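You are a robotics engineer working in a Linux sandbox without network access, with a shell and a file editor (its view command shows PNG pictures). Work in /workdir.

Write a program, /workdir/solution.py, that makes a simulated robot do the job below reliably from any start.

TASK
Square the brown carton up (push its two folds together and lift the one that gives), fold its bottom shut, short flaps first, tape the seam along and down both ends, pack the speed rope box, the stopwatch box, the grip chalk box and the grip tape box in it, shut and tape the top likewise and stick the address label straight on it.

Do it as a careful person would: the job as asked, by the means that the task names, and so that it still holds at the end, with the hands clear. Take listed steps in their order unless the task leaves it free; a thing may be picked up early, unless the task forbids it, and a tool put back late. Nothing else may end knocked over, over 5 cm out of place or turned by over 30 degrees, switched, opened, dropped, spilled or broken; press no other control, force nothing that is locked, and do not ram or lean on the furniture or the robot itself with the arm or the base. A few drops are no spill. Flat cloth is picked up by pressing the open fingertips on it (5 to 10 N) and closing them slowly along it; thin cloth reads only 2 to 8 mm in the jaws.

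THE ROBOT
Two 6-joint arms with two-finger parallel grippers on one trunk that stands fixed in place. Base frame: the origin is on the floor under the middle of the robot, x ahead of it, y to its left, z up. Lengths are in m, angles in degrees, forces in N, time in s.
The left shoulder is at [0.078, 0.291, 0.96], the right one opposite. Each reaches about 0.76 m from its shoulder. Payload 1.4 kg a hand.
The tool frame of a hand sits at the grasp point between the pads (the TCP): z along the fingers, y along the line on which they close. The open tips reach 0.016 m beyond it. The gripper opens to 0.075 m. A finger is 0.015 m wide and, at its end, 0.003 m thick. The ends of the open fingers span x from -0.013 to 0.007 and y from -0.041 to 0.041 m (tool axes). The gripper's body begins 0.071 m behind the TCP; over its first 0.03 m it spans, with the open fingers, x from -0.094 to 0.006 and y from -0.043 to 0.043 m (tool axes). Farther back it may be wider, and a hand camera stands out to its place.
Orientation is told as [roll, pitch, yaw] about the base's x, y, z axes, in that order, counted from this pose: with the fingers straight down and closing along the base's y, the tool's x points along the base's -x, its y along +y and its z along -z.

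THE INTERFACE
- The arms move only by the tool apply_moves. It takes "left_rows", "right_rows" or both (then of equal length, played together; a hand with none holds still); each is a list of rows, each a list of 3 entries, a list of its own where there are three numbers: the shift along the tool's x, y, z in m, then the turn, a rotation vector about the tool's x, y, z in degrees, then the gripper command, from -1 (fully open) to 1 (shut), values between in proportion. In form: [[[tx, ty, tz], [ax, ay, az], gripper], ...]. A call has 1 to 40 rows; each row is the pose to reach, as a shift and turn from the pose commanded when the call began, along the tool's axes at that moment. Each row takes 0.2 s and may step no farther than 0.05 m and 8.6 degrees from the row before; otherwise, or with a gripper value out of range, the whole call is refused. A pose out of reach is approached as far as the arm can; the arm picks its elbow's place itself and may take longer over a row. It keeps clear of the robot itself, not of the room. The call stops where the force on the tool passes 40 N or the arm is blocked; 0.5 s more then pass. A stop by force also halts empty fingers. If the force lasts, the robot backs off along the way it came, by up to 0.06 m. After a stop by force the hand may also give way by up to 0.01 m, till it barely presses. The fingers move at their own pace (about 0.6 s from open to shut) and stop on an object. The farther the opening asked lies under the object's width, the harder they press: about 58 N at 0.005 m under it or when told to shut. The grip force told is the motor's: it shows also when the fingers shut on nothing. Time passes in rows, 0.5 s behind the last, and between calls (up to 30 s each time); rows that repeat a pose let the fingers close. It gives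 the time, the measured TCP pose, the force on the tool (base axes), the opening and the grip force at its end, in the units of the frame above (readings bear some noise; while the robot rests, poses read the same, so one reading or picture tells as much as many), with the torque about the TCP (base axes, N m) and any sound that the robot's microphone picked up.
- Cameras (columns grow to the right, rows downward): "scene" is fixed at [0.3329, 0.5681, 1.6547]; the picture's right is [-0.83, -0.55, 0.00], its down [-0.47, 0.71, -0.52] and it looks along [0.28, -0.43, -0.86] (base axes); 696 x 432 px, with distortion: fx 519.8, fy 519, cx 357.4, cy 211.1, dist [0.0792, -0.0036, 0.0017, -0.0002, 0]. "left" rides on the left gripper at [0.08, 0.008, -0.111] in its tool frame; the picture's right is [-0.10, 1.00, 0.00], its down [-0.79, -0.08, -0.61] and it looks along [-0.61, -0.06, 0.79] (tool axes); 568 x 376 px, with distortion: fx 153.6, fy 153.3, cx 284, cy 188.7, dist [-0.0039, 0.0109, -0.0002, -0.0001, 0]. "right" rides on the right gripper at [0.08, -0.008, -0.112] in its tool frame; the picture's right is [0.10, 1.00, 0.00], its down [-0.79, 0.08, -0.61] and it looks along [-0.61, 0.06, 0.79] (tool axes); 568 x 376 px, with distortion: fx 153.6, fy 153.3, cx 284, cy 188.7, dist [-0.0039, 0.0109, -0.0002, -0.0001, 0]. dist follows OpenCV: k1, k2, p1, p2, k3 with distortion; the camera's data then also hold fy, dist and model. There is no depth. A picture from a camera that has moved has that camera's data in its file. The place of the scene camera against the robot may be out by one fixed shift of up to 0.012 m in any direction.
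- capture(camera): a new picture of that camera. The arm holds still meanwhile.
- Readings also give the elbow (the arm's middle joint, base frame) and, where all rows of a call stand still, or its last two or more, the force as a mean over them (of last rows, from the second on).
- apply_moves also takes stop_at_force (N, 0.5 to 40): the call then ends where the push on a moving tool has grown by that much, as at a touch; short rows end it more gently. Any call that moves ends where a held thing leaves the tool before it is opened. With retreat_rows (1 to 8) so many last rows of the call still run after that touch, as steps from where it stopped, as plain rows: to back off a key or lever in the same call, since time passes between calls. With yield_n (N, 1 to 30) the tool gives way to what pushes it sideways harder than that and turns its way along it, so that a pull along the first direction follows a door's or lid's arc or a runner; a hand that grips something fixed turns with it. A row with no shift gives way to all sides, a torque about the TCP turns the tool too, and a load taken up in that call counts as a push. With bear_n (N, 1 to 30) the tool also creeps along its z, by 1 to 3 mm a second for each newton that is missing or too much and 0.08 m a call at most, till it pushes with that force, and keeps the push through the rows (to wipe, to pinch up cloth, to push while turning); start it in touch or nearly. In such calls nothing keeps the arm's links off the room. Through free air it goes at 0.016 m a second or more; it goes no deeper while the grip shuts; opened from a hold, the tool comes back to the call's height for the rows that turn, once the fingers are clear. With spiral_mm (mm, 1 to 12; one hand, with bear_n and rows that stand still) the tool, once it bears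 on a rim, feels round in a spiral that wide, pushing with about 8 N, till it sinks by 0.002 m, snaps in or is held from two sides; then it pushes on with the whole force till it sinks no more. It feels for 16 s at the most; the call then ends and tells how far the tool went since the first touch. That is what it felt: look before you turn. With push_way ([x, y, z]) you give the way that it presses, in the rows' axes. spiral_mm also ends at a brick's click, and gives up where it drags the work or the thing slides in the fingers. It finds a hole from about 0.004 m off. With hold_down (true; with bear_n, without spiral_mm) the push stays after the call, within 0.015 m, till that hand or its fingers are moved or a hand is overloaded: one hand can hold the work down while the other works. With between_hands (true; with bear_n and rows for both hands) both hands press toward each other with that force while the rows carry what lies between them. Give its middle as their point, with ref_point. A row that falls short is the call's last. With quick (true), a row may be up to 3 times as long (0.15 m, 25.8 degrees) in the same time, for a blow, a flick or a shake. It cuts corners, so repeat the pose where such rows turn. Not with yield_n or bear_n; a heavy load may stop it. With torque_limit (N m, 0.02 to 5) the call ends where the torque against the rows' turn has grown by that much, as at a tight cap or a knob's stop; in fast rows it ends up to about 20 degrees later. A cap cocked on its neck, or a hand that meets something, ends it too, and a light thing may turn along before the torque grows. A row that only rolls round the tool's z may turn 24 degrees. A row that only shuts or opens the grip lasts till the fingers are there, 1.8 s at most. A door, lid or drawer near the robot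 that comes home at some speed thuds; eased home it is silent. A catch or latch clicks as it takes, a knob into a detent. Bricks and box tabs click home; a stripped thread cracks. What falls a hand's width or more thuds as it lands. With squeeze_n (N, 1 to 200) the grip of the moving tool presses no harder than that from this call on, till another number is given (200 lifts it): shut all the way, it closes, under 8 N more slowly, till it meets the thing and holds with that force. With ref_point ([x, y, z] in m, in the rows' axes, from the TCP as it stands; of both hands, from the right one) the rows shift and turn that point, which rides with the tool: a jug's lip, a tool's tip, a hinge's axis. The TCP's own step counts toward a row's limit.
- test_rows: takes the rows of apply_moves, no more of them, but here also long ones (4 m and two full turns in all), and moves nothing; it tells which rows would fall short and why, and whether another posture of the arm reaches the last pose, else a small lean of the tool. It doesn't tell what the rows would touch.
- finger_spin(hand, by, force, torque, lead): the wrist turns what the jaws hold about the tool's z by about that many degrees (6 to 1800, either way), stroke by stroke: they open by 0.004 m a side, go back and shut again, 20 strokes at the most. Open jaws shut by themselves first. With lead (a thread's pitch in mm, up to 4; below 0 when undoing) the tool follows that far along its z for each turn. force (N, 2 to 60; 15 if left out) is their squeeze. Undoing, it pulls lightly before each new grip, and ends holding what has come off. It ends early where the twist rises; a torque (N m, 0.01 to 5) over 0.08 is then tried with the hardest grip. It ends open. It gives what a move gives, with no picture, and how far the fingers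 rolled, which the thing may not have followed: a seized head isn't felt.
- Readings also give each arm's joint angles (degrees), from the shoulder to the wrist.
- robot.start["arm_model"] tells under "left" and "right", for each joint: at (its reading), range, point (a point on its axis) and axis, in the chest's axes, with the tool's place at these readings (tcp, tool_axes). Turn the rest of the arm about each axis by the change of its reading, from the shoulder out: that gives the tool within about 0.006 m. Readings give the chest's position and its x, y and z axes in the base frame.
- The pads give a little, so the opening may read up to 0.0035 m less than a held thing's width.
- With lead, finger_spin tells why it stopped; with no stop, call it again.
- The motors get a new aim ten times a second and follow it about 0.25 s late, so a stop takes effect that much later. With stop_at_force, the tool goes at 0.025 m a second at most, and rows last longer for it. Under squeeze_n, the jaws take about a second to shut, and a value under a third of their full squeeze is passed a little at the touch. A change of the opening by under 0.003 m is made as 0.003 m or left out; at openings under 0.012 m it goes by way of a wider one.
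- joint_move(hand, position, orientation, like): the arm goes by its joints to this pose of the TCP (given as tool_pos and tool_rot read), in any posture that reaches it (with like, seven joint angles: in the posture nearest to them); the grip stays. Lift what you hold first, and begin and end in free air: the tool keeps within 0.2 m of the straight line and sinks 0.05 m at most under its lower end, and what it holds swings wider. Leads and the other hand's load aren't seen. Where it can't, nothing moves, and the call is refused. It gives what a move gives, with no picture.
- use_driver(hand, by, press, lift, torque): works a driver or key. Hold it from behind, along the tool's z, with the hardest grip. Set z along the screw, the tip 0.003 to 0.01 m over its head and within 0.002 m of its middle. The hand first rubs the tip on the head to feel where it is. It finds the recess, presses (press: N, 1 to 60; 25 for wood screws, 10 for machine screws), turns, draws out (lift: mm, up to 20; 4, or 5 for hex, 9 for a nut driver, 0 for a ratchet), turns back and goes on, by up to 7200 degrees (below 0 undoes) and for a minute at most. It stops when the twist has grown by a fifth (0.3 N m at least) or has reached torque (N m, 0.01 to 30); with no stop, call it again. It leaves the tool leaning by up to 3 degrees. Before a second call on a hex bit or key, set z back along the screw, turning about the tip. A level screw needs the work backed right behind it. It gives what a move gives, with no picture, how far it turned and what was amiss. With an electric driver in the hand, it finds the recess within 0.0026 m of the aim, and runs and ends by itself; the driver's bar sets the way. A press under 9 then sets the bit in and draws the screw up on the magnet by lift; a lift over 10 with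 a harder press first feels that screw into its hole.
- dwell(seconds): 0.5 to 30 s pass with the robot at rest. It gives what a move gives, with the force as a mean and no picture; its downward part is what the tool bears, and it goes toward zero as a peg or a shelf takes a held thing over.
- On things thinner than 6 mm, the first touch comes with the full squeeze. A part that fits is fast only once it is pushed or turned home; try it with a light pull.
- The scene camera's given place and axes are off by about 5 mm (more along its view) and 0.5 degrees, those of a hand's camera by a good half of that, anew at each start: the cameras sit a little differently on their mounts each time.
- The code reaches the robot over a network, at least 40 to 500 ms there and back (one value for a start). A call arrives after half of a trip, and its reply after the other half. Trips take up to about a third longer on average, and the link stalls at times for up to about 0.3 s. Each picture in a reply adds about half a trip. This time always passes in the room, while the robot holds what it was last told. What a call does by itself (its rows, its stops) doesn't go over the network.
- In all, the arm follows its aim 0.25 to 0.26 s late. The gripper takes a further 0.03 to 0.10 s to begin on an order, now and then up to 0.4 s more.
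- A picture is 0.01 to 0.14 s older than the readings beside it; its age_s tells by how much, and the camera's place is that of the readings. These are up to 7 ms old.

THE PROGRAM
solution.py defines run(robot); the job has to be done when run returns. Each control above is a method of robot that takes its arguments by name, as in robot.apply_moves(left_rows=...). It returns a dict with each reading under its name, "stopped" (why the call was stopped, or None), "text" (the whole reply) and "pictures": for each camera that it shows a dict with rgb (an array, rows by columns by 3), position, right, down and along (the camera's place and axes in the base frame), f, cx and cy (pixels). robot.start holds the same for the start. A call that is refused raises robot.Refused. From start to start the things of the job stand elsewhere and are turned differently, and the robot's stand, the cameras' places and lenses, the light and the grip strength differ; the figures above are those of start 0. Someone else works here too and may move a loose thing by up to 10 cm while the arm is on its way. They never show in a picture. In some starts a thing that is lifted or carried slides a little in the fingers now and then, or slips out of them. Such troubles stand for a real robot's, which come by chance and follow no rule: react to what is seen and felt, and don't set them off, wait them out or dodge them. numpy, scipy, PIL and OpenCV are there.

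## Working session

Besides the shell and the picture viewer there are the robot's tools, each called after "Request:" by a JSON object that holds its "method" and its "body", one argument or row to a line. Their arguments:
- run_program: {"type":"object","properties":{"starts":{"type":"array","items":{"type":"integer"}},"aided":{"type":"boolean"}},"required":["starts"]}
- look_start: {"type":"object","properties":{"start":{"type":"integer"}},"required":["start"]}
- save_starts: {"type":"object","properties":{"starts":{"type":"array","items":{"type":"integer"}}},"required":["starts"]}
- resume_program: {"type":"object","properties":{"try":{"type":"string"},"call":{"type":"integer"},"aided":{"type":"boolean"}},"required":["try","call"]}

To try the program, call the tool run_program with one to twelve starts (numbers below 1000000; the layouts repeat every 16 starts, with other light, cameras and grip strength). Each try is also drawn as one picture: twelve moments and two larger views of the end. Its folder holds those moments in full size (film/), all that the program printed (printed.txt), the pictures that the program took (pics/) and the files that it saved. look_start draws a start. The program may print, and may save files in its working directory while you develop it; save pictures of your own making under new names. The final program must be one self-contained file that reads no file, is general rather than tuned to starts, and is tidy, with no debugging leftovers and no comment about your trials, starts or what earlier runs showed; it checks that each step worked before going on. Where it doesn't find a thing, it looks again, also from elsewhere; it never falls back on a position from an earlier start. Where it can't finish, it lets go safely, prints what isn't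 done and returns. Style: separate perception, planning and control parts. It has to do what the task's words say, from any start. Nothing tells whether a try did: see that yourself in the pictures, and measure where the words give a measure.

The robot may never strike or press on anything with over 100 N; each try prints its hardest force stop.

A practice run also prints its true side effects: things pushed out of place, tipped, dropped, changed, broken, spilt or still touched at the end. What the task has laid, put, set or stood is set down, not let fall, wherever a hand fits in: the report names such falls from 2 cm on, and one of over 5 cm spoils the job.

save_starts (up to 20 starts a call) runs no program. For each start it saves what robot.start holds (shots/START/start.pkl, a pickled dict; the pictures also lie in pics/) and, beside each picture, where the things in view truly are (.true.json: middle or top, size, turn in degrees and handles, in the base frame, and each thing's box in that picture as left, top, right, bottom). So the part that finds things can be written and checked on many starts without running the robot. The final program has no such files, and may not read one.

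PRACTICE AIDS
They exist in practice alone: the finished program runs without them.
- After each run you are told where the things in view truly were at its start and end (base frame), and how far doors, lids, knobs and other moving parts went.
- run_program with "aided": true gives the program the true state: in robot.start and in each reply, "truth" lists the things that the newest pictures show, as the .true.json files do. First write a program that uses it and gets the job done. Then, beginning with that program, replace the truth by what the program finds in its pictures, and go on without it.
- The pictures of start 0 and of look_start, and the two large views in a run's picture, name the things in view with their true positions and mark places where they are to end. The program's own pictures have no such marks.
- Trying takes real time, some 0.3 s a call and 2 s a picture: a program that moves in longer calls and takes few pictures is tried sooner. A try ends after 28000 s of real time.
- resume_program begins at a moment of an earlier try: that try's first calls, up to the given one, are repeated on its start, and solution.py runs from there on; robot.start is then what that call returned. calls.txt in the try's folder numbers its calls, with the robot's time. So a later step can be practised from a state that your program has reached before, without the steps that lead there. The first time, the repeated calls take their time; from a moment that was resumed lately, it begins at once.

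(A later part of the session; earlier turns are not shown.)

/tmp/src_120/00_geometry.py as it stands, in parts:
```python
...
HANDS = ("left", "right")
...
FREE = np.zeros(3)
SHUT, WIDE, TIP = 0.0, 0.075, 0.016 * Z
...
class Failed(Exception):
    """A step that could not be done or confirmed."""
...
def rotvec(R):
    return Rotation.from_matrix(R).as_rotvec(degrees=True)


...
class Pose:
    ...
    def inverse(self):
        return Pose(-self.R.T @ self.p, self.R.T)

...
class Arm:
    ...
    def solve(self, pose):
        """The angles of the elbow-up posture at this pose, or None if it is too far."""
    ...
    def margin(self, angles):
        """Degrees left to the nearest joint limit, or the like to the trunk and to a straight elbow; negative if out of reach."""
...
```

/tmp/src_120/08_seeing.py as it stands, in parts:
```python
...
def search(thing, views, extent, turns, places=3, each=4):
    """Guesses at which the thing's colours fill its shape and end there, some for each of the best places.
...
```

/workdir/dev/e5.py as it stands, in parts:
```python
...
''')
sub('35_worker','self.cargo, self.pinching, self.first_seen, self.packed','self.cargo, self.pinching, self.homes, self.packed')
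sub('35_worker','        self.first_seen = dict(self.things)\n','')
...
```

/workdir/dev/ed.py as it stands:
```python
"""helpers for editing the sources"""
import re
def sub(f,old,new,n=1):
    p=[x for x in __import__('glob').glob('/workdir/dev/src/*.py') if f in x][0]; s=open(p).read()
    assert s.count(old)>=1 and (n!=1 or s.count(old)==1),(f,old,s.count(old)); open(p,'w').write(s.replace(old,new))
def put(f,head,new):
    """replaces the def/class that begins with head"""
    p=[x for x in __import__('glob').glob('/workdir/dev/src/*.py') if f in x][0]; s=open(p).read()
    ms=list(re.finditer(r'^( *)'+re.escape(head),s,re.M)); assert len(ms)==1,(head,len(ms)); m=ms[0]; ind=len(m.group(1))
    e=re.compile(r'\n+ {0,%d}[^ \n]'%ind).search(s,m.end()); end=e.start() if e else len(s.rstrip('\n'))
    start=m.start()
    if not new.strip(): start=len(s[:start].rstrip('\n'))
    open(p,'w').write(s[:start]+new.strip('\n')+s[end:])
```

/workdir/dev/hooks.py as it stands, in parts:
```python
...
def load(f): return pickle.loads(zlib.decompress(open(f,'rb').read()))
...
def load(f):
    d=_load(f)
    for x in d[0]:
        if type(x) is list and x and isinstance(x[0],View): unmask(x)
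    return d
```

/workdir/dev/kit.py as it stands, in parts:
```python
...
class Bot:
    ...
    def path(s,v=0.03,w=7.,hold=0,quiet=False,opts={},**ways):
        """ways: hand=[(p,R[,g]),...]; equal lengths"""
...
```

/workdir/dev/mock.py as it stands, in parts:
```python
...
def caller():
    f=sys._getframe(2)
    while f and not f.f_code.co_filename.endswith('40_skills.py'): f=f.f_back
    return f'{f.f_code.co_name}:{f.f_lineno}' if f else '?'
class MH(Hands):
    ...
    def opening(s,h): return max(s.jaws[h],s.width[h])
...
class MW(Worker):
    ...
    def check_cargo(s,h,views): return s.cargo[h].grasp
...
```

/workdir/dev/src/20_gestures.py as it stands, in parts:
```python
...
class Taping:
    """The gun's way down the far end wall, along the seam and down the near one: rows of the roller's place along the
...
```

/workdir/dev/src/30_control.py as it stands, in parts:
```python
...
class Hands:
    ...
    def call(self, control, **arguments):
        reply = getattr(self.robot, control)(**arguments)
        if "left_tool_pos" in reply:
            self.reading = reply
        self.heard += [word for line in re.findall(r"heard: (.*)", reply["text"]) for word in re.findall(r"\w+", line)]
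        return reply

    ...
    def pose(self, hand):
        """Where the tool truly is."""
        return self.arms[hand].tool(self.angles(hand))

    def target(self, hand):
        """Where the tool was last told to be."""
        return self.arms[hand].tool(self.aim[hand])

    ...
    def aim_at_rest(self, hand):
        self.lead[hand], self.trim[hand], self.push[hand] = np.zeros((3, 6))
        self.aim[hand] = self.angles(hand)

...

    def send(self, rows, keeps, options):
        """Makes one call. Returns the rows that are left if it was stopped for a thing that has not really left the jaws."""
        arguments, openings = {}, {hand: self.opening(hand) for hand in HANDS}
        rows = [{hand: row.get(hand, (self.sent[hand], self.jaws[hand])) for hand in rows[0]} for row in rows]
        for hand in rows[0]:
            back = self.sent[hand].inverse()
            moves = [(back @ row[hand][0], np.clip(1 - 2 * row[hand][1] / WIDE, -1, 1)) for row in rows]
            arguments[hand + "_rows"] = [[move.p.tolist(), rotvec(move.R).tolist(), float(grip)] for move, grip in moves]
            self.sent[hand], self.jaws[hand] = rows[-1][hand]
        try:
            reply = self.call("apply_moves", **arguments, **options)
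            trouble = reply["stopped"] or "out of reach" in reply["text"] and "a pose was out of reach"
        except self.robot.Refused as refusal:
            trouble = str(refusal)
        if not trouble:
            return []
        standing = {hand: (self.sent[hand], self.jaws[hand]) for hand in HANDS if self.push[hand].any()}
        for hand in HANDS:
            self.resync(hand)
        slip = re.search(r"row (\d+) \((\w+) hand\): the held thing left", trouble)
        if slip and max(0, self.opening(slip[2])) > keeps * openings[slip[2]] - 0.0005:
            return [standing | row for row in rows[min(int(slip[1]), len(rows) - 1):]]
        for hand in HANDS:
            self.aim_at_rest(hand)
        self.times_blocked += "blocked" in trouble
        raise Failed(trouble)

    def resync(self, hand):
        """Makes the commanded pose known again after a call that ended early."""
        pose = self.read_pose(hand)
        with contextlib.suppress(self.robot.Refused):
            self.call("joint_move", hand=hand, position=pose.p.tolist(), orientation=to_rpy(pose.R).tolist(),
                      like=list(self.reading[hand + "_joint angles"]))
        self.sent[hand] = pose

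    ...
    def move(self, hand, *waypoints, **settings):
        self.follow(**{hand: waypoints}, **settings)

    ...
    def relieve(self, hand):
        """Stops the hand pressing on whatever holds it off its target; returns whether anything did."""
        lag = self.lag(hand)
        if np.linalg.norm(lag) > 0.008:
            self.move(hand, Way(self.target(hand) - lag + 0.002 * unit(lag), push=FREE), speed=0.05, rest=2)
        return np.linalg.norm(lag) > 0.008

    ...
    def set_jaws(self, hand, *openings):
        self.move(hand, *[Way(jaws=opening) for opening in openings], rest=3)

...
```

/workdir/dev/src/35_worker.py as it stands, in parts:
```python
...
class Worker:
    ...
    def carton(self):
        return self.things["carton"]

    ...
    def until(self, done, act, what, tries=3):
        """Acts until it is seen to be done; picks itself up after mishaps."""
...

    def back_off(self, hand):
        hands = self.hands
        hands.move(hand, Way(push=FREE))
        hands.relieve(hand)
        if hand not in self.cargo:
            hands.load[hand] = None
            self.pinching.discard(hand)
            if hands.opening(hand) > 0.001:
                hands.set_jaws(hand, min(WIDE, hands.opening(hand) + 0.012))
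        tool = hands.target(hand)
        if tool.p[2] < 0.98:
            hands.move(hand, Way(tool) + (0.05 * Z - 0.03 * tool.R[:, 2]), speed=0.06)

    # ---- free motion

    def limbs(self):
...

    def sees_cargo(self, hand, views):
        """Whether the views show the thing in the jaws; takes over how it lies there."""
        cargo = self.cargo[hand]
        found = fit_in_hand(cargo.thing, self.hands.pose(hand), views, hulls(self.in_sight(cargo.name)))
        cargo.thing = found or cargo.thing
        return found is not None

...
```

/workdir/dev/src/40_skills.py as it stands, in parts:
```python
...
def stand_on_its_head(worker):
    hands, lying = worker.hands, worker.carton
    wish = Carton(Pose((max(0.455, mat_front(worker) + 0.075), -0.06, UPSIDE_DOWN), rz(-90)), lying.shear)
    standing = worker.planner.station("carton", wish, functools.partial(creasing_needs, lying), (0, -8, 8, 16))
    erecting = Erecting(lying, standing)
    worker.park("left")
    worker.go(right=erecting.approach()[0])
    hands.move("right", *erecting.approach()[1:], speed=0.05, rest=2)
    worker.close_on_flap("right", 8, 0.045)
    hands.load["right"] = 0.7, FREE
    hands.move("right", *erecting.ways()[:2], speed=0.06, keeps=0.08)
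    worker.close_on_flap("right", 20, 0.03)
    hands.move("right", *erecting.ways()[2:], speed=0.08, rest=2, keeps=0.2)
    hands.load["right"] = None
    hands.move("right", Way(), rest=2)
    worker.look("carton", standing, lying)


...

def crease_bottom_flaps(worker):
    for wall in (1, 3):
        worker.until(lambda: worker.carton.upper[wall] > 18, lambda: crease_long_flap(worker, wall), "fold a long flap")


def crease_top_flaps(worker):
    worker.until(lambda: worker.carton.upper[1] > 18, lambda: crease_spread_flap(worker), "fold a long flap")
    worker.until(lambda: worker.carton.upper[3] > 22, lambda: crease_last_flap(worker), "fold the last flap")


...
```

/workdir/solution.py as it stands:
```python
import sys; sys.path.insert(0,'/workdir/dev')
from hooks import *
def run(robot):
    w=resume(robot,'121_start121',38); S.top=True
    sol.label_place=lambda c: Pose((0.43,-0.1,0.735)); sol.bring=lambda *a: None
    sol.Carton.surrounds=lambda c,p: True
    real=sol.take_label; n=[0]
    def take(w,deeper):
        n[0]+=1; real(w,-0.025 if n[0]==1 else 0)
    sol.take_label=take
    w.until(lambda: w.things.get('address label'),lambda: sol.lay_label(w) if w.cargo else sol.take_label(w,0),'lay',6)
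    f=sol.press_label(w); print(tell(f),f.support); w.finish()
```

```bash
cd /workdir/dev; cat > /tmp/e1.py <<'E'
from ed import *
put('30_control','def send',r'''
    def send(self, rows, keeps, options):
        """Makes one call. Returns the rows that are left if it was stopped for a thing that has not really left the jaws."""
        arguments, openings = {}, {hand: self.opening(hand) for hand in HANDS}
        rows = [{hand: row.get(hand, (self.sent[hand], self.jaws[hand])) for hand in rows[0]} for row in rows]
        for hand in rows[0]:
            back = self.sent[hand].inverse()
            moves = [(back @ row[hand][0], np.clip(1 - 2 * row[hand][1] / WIDE, -1, 1)) for row in rows]
            arguments[hand + "_rows"] = [[move.p.tolist(), rotvec(move.R).tolist(), float(grip)] for move, grip in moves]
            self.sent[hand], self.jaws[hand] = rows[-1][hand]
        try:
            reply = self.call("apply_moves", **arguments, **options)
            trouble = reply["stopped"] or "out of reach" in reply["text"] and "a pose was out of reach"
        except self.robot.Refused as refusal:
            trouble = str(refusal)
        if not trouble:
            return []
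        standing = {hand: (self.sent[hand], self.jaws[hand]) for hand in HANDS if self.push[hand].any()}
        for hand in HANDS:
            self.resync(hand)
        slip = re.search(r"row (\d+) \((\w+) hand\): the held thing left", trouble)
        if slip and self.still_holds(slip[2], openings[slip[2]], keeps):
            return [standing | row for row in rows[min(int(slip[1]), len(rows) - 1):]]
        for hand in HANDS:
            self.aim_at_rest(hand)
        self.times_blocked += "blocked" in trouble
        raise Failed(trouble)

    def still_holds(self, hand, before, keeps):
        """Whether the jaws keep this share of the opening they had. A flap that was taken askew may settle to its thickness."""
        return max(0, self.opening(hand)) > min(keeps * before, 0.0018 if before < 0.012 else WIDE) - 0.0005
''')
put('35_worker','def back_off',r'''
    def back_off(self, hand):
        """Takes a hand off the work, and fingers that were round a flap clear of it."""
        hands, far = self.hands, 0.06 if hand in self.pinching else 0.03
        hands.move(hand, Way(push=FREE))
        hands.relieve(hand)
        if hand not in self.cargo:
            hands.load[hand] = None
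            self.pinching.discard(hand)
            if hands.opening(hand) > 0.001:
                hands.set_jaws(hand, min(WIDE, hands.opening(hand) + 0.012))
        tool = hands.target(hand)
        if tool.p[2] < 0.98:
            hands.move(hand, Way(tool) + (0.05 * Z - far * tool.R[:, 2]), speed=0.06)
''')
put('40_skills','def crease_bottom_flaps',r'''
def crease_in_turn(worker, first, last):
    """Creases the long flaps one after the other, until both are seen to lean inward by themselves."""
    def first_done():
        return worker.carton.upper[1] > 18

    worker.until(lambda: first_done() and worker.carton.upper[3] > 21, lambda: (last if first_done() else first)(worker),
                 "fold the long flaps", 7)


def crease_bottom_flaps(worker):
    crease_in_turn(worker, functools.partial(crease_long_flap, wall=1), functools.partial(crease_long_flap, wall=3))
''')
put('40_skills','def crease_top_flaps',r'''
def crease_top_flaps(worker):
    crease_in_turn(worker, crease_spread_flap, crease_last_flap)
''')
E
PYTHONPATH=. python /tmp/e1.py; grep -n "def reaches" -B45 -A6 src/00_geometry.py; cat mock.py | head -120
```

```text
166-        """The angles of the elbow-up posture at this pose, or None if it is too far."""
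167-        s = self.side
168-        w = self.base.local(pose.p - pose.R @ self.TOOL)
169-        turn = atand(w[1], w[0])
170-        M = rz(-turn) @ self.base.R.T @ pose.R
171-        swing, pitch = atand(-M[1, 2], math.hypot(M[0, 2], M[2, 2])), atand(M[0, 2], M[2, 2])
172-        N = (ry(pitch) @ rx(swing)).T @ M
173-        r = math.hypot(w[0], w[1]) - 0.02 - self.WRIST * sind(pitch)
174-        z = w[2] - self.WRIST * cosd(pitch)
175-        fore = math.hypot(*self.FORE)
176-        c = (r * r + z * z - self.UPPER ** 2 - fore ** 2) / (2 * self.UPPER * fore)
177-        if abs(c) > 1:
178-            return None
179-        bend = math.degrees(math.acos(c))
180-        lift = atand(r, z) - atand(fore * sind(bend), self.UPPER + fore * cosd(bend))
181-        elbow = bend - atand(self.FORE[0], self.FORE[2])
182-        return vec(s * turn, lift, elbow, wrap(pitch - lift - elbow), 90 + s * swing, s * atand(N[1, 0], N[0, 0]))
183-
184-    def jacobian(self, angles):
185-        """Motion of the tool (linear, angular) for a radian of each joint."""
186-        (shoulder, elbow, wrist, cuff), tool = self.chain(angles)
187-        pitch = self.base.R @ rz(self.side * angles[0])[:, 1]
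188-        swing = np.cross(pitch, unit(cuff - wrist))
189-        points = np.array([self.base.p, shoulder, elbow, wrist, cuff, cuff])
190-        turns = np.array([self.side * Z, pitch, pitch, pitch, self.side * swing, self.side * tool.R[:, 2]])
191-        return np.hstack([np.cross(turns, tool.p - points), turns]).T
192-
193-    def weight(self, angles):
194-        """The torques with which the motors bear the arm itself."""
195-        joints, tool = self.chain(angles)
196-        points = np.vstack([(joints[1:] + joints[:-1]) / 2, joints[3], tool.at(-0.035, 0, -0.1)])
197-        wrenches = vec(11.8, 8.8, 4.4, 3.4, 7.4)[:, None] * np.hstack([np.tile(Z, (5, 1)), np.cross(points - tool.p, Z)])
198-        return np.r_[0, np.triu(self.jacobian(angles).T[1:] @ wrenches.T).sum(1)]
199-
200-    def margin(self, angles):
201-        """Degrees left to the nearest joint limit, or the like to the trunk and to a straight elbow; negative if out of reach."""
202-        if angles is None:
203-            return -99.0
204-        readings = angles - self.offsets
205-        joints, tool = self.chain(readings, self.nominal_base)
206-        points = np.vstack([joints[2:], tool.at([(0.08, 0, -0.125), (-0.06, 0.03, -0.09), (-0.06, -0.03, -0.09)])])
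207-        points[:, 1] = abs(points[:, 1])
208-        trunk = np.linalg.norm(np.maximum(points - (0.103, 0.267, 0.83), 0), axis=1) - (0.11, 0.101, 0.085, 0.115, 0.115)
209-        return min((readings - self.LOW).min(), (self.HIGH - readings).min(), 300 * trunk.min(), (readings[2] - 27) / 3)
210-
211:    def reaches(self, pose):
212-        return self.margin(self.solve(pose))
213-
214-    def eased(self, pose, margin=3.0):
215-        """The pose, leaning about the fingertips toward the shoulder as little as it takes to be within reach."""
216-        across, tips = unit(np.cross(pose.p - self.base.p, Z)), pose.at(TIP)
217-        for lean in range(0, 41, 2):
"""dry run of the job on a kinematic stand-in for each layout: catches crashes, unreachable poses and near misses"""
import sys,io,contextlib,traceback; sys.path.insert(0,'/workdir/dev')
from dk import *
class Robot:
    class Refused(Exception): pass
    start=pickle.load(open('/workdir/shots/9/start.pkl','rb'))
def caller():
    f=sys._getframe(2)
    while f and not f.f_code.co_filename.endswith('40_skills.py'): f=f.f_back
    return f'{f.f_code.co_name}:{f.f_lineno}' if f else '?'
class MH(Hands):
    def angles(s,h): return s.aim.get(h,HOME)
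    def opening(s,h): return max(s.jaws[h],s.width[h])
    def grip(s,h,squeeze):
        f=sys._getframe(1).f_locals; s.jaws[h]=0; s.width[h]=f.get('width',0.0003 if squeeze==15 else 0.003); return s.width[h]
    def play(s,tracks,rest=1,keeps=0,o=None):
        s.heard+=['rip']*3; w=s.w; who=caller(); s.calls+=1; s.rows+=len(list(tracks.values())[0])+rest
        ob={n:Blocks(t.hull()) for n,t in w.things.items() if t and n not in('mat','carton','address label')}; tb=w.planner.table()
        for row in zip(*tracks.values()):
            for h,(q,j,wr) in zip(tracks,row):
                s.aim[h],s.jaws[h],s.push[h]=q,j,wr
                if j>0: s.width[h]=0
            L=w.limbs(); B={h:L[h].balls() for h in HANDS}
            s.note(who,'apart',apart(*B.values())*1e3,0)
            for h in tracks:
                s.note(who,'margin '+h[0],s.arms[h].margin(s.aim[h]),1)
                s.note(who,'table '+h[0],clearance(B[h][-31:],tb)*1e3,5)
                for n,b in ob.items(): s.note(who,n.replace(' box','')+' '+h[0],clearance(B[h] if h not in w.cargo else B[h][-45:],b)*1e3,-3 if any(x in who for x in('ferry','put_in','take_','put_gun','drag_box','shove','part_')) else 3)
    def note(s,who,what,v,lim):
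        if v<lim: s.bad[who,what]=min(v,s.bad.get((who,what),99))
class MW(Worker):
    def __init__(s,k):
        super().__init__(Robot); V,arms,T,W,G=pickle.load(open(f'/workdir/dev/cal/sw{k}.pkl','rb')); o=things(T)
        H=s.hands; H.__class__=MH; H.arms.update(arms); H.w=s; H.width=dict.fromkeys(HANDS,0); H.bad={}; H.calls=H.rows=0; s.pics=0
        for n in Box.KINDS: W[n]=o[n].but(pose=G@o[n].pose)
        s.things.update(W); s.first_seen=dict(W); s.log=[]
        for v in V: s.lens[v.name]=copy.copy(v); s.lens[v.name].clear_to=np.where(v.hidden,0,9).astype(np.float32)
        for h in HANDS: H.aim[h]=PARK
    def picture(s,h):
        s.pics+=1; v=copy.copy(s.lens[h]); v.pose=s.hands.pose(h)@s.hands.arms[h].mount; return v
    def check_cargo(s,h,views): return s.cargo[h].grasp
    def sees_tape(s): s.look('carton'); return True
    def judge_inside(c,views,packed):
        f=sys._getframe(2).f_code.co_name; P=dict(packed)
        if f=='shove_rope': P[Packing.ROPE]=P[Packing.ROPE].varied(0,0.042,0)
        if f=='part_boxes': P[Packing.CHALK]=P[Packing.CHALK].varied(0.03,0,0); P[Packing.TAPE]=P[Packing.TAPE].varied(-0.03,0,0)
        return {n:b.but(filled=1) for n,b in P.items()}
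    def recover(s): raise RuntimeError('recover')
sol.recognise=lambda guesses,*a:guesses[0]; sol.fit_contents=MW.judge_inside
_station=Planner.station; _routes=Planner.routes; _holds=Planner.box_holds; LOG=[]
def station(s,name,wish,needs,*a,**k):
    r=_station(s,name,wish,needs,*a,**k); m=s.merit(name,r,needs)
    if m<0.7 and not caller().startswith('make_') or V: LOG.append(f"{caller().split(':')[0][:5]}/{getattr(needs,'__name__','crea')[:4]} {name.split()[-2] if name!='carton' else ''}({r.pose.p[0]:.2f},{r.pose.p[1]:.2f},{r.pose.yaw:.0f}) {m:.1f}")
    return r
def routes(s,l,g):
    p,sl=_routes(s,l,g)
    if sl<-0.008: LOG.append(f'[slack {caller()} {sl*1e3:.0f}]')
    return p,sl
Planner.station=station; Planner.routes=routes
def _logged(n):
    f=getattr(sol,n)
    def g(w,name,spot):
        b=w.things[name].pose.p; LOG.append(f'{n[0].upper()}{"pre" if w.carton.shear<15 else ""}:{name.split()[-2][:4]}({b[0]:.2f},{b[1]:.2f})') if n!='ferry' or w.carton.shear<15 or b[0]>0.62 else 0
        return f(w,name,spot)
    sol.__dict__[n]=g
_logged('ferry'); _logged('drag_box')
V='-v' in sys.argv
if __name__=='__main__':
  for k in eval(sys.argv[1]):
    w=MW(k); t=time.time(); LOG.clear()
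    try:
        for what,step in STEPS[1:]: step(w)
        w.finish(); r='ok'
    except BaseException as e:
        c=e.__context__ or e; tb=traceback.extract_tb(c.__traceback__); r='FAIL '+repr(c)+' '+' < '.join(f'{x.name}:{x.lineno}' for x in tb[::-1][:7])
    print(f'== {k} {r} calls {w.hands.calls} rows {w.hands.rows} pics {w.pics} {time.time()-t:.0f}s'); print('  ',' '.join(LOG))
    print("  ","; ".join(f"{a} {b} {v:.0f}" for (a,b),v in w.hands.bad.items() if not b.startswith('label feeder') and not (a.split(":")[0] in ("put_gun","ferry","shove_rope","part_boxes") and v>-23 and b.split()[0] in ("tape","speed","grip","stopwatch"))),flush=True)
```

```bash
cd /workdir; grep -h -i "grip\|pinch" runs/11[0-9]_*/trace.txt 2>/dev/null | head -20; ls runs | sed 's/_start.*//' | uniq -c | tail -15; ls runs/117* | head -30
```

```text
    grip chalk box (0.706,-0.029,0.738) y163 ERR 0,-0,0 y-0.7 t0
    grip tape box (0.642,0.223,0.737) y117 ERR -0,-0,0 y0.0 t0
  38 66s shift_box grip chalk box 5
   38 66s ferry grip chalk box (0.415,0.292,0.740) y0
    38 66s drag_box grip chalk box (0.415,0.292,0.740) y0
       ~40 grip chalk box 1v (0.706,-0.030,0.738) y163 sup0.68 ERR -0,-2,0 y-1.1 t0 0.1s 
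       ~44 grip chalk box 1v (0.702,-0.011,0.738) y160 sup0.66 ERR -1,2,0 y0.3 t0 0.1s 
   44 114s ferry grip chalk box (0.415,0.292,0.740) y0
    44 114s drag_box grip chalk box (0.415,0.292,0.740) y0
       ~47 grip chalk box 1v (0.702,-0.012,0.738) y160 sup0.52 ERR -1,0,0 y-0.1 t0 0.1s 
       ~51 grip chalk box 1v (0.707,0.006,0.738) y160 sup0.57 ERR -0,3,0 y4.6 t0 0.1s 
   51 139s ferry grip chalk box (0.415,0.292,0.740) y0
    51 139s drag_box grip chalk box (0.415,0.292,0.740) y0
       ~53 grip chalk box 1v (0.707,0.009,0.738) y155 sup0.54 ERR 0,6,0 y-0.2 t0 0.1s 
       ~57 grip chalk box 1v (0.708,0.018,0.738) y152 sup0.61 ERR 2,3,0 y0.3 t0 0.1s 
   57 155s ferry grip chalk box (0.415,0.292,0.740) y0
    57 155s drag_box grip chalk box (0.415,0.292,0.740) y0
       ~59 grip chalk box 1v (0.708,0.020,0.738) y153 sup0.58 ERR 2,5,0 y0.8 t0 0.1s 
       ~63 grip chalk box 1v (0.698,0.091,0.738) y153 sup0.71 ERR 2,3,0 y0.2 t0 0.2s 
 459 1296s take_box grip chalk box
      1 108
      1 109
      1 110
      9 111
      9 112
      9 113
      1 114
      1 115
      9 116
      1 117
      9 118
      2 119
      9 120
      2 121
      1 122
calls.txt
film
film.png
lens.pkl
looks
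moves.txt
pics
printed.txt
solution.py
states.pkl
trace.txt
```

```bash
cd /workdir/dev; export OMP_NUM_THREADS=1 OPENBLAS_NUM_THREADS=1; python - <<'E'
import re
s=open('mock.py').read()
if 'def sees_cargo' not in s:
    s=s.replace("    def check_cargo(s,h,views): return s.cargo[h].grasp\n","    def check_cargo(s,h,views): return s.cargo[h].grasp\n    def sees_cargo(s,h,views): return True\n")
    open('mock.py','w').write(s)
E
cat > /tmp/mm.py <<'E'
import sys; sys.path.insert(0,'/workdir/dev'); sys.argv=['x']
from mock import *
_r=sol.run_gun_along
def r(w):
    t=Taping(w.carton,GUN_TAPING_GRASP); a=w.hands.arms['right']
    print('carton',w.carton.pose.p.round(3),round(w.carton.heading))
    for row in Taping.APPROACH+[(-0.13,0.03,70,0,0),(-0.14,0.02,70,0,0),(-0.14,0.03,60,0,0),(-0.14,0.03,80,0,0)]+Taping.FIRST_WALL+Taping.FIRST_HALF[:1]:
        p=t.way(*row).pose; q=a.solve(p); print('  ',row,p.p.round(3),None if q is None else q.round(0),round(a.margin(q),1))
    return _r(w)
sol.run_gun_along=r
for k in (12,):
    w=MW(k)
    for what,step in STEPS[1:]: step(w)
    print(LOG)
E
python /tmp/mm.py & python mock.py '[13]'; wait
```

```text
== 13 ok calls 534 rows 5842 pics 113 51s
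   Fpre:tape(0.52,0.22) bring/top_ (0.50,-0.02,-31) 0.4
   
carton [ 0.487 -0.095  0.846] -31
   (-0.14, 0.03, 70, 0, 0) [ 0.576 -0.143  1.128] [  7.  18.  77.  21.  48. -39.] 16.5
   (-0.135, -0.032, 85, 0, 0) [ 0.618 -0.168  1.069] [  2.  33.  65.  25.  39. -31.] 12.8
   (-0.13, 0.03, 70, 0, 0) [ 0.568 -0.138  1.128] [  8.  16.  79.  20.  49. -38.] 17.3
   (-0.14, 0.02, 70, 0, 0) [ 0.576 -0.143  1.118] [  7.  18.  79.  19.  48. -39.] 17.4
   (-0.14, 0.03, 60, 0, 0) [ 0.547 -0.125  1.118] [ 12.   8.  94.  10.  55. -44.] 22.1
   (-0.14, 0.03, 80, 0, 0) [ 0.607 -0.161  1.132] [  3.  31.  55.  35.  42. -34.] 9.2
   (-0.115, -0.032, 85, 5, 0) [ 0.601 -0.157  1.069] [  3.  28.  73.  21.  40. -30.] 15.2
   (-0.115, -0.005, 85, 5, 0) [ 0.601 -0.157  1.096] [  3.  29.  65.  28.  40. -30.] 12.7
   (-0.115, 0, 85, 1, 0) [ 0.601 -0.157  1.101] [  3.  29.  64.  29.  40. -30.] 12.2
   (-0.112, 0.024, 82, 0, 0) [ 0.589 -0.15   1.126] [  5.  26.  63.  31.  43. -31.] 12.0
   (-0.09, 0.022, 80, 0, 0) [ 0.564 -0.135  1.124] [  7.  19.  75.  25.  45. -31.] 15.8
carton [ 0.502 -0.095  0.772] -36
   (-0.14, 0.03, 70, 0, 0) [ 0.587 -0.15   1.054] [  8.  18.  94.   2.  53. -36.] 22.3
   (-0.135, -0.032, 85, 0, 0) [ 0.626 -0.179  0.995] [  1.  33.  83.   4.  43. -28.] 18.6
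   (-0.13, 0.03, 70, 0, 0) [ 0.578 -0.144  1.054] [  9.  16.  96.   1.  54. -35.] 23.0
   (-0.14, 0.02, 70, 0, 0) [ 0.587 -0.15   1.044] [  8.  18.  96.  -0.  53. -36.] 22.9
   (-0.14, 0.03, 60, 0, 0) [ 0.559 -0.13   1.044] [ 13.  11. 108.  -9.  61. -41.] 26.8
   (-0.14, 0.03, 80, 0, 0) [ 0.615 -0.171  1.057] [  3.  27.  78.  13.  46. -31.] 17.0
   (-0.115, -0.032, 85, 5, 0) [ 0.61  -0.167  0.995] [  3.  29.  89.   1.  45. -27.] 20.5
   (-0.115, -0.005, 85, 5, 0) [ 0.61  -0.167  1.022] [  3.  28.  84.   7.  45. -27.] 19.0
   (-0.115, 0, 85, 1, 0) [ 0.61  -0.167  1.027] [  3.  28.  83.   8.  45. -27.] 18.7
   (-0.112, 0.024, 82, 0, 0) [ 0.599 -0.159  1.051] [  4.  24.  84.  10.  47. -28.] 19.0
   (-0.09, 0.022, 80, 0, 0) [ 0.575 -0.142  1.049] [  7.  18.  93.   5.  50. -28.] 21.8
['Fpre:chal(0.51,0.07)', 'spot/asid tape(0.52,0.24,0) 0.7', 'Fpre:tape(0.60,-0.26)', 'spot/asid tape(0.52,0.24,0) 0.7', 'Fpre:tape(0.59,-0.08)', 'spot/asid tape(0.57,0.23,0) 0.6', 'Fpre:tape(0.51,0.06)', 'bring/squa (0.42,-0.20,-109) 0.5']
```

```bash
cd /workdir; python - <<'E'
import sys; sys.path.insert(0,'dev')
from ed import *
sub('40_skills','speed=0.08, rest=2, keeps=0.2)','speed=0.08, rest=2, keeps=0.08)')
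E
python dev/build.py /workdir/solution.py; python dev/wrap.py; python -m pyflakes solution.py 2>&1 | head; wc -l solution.py; cp solution.py /tmp/solution_123.py; rm -rf /tmp/src_123; cp -r dev/src /tmp/src_123
```

```text
unused ['__matmul__', '__sub__', 'run']
3573 {100: 444, 120: 101, 130: 0, 140: 0, 150: 0}
act ['seen']
python3.13: No module named pyflakes
3572 solution.py
```

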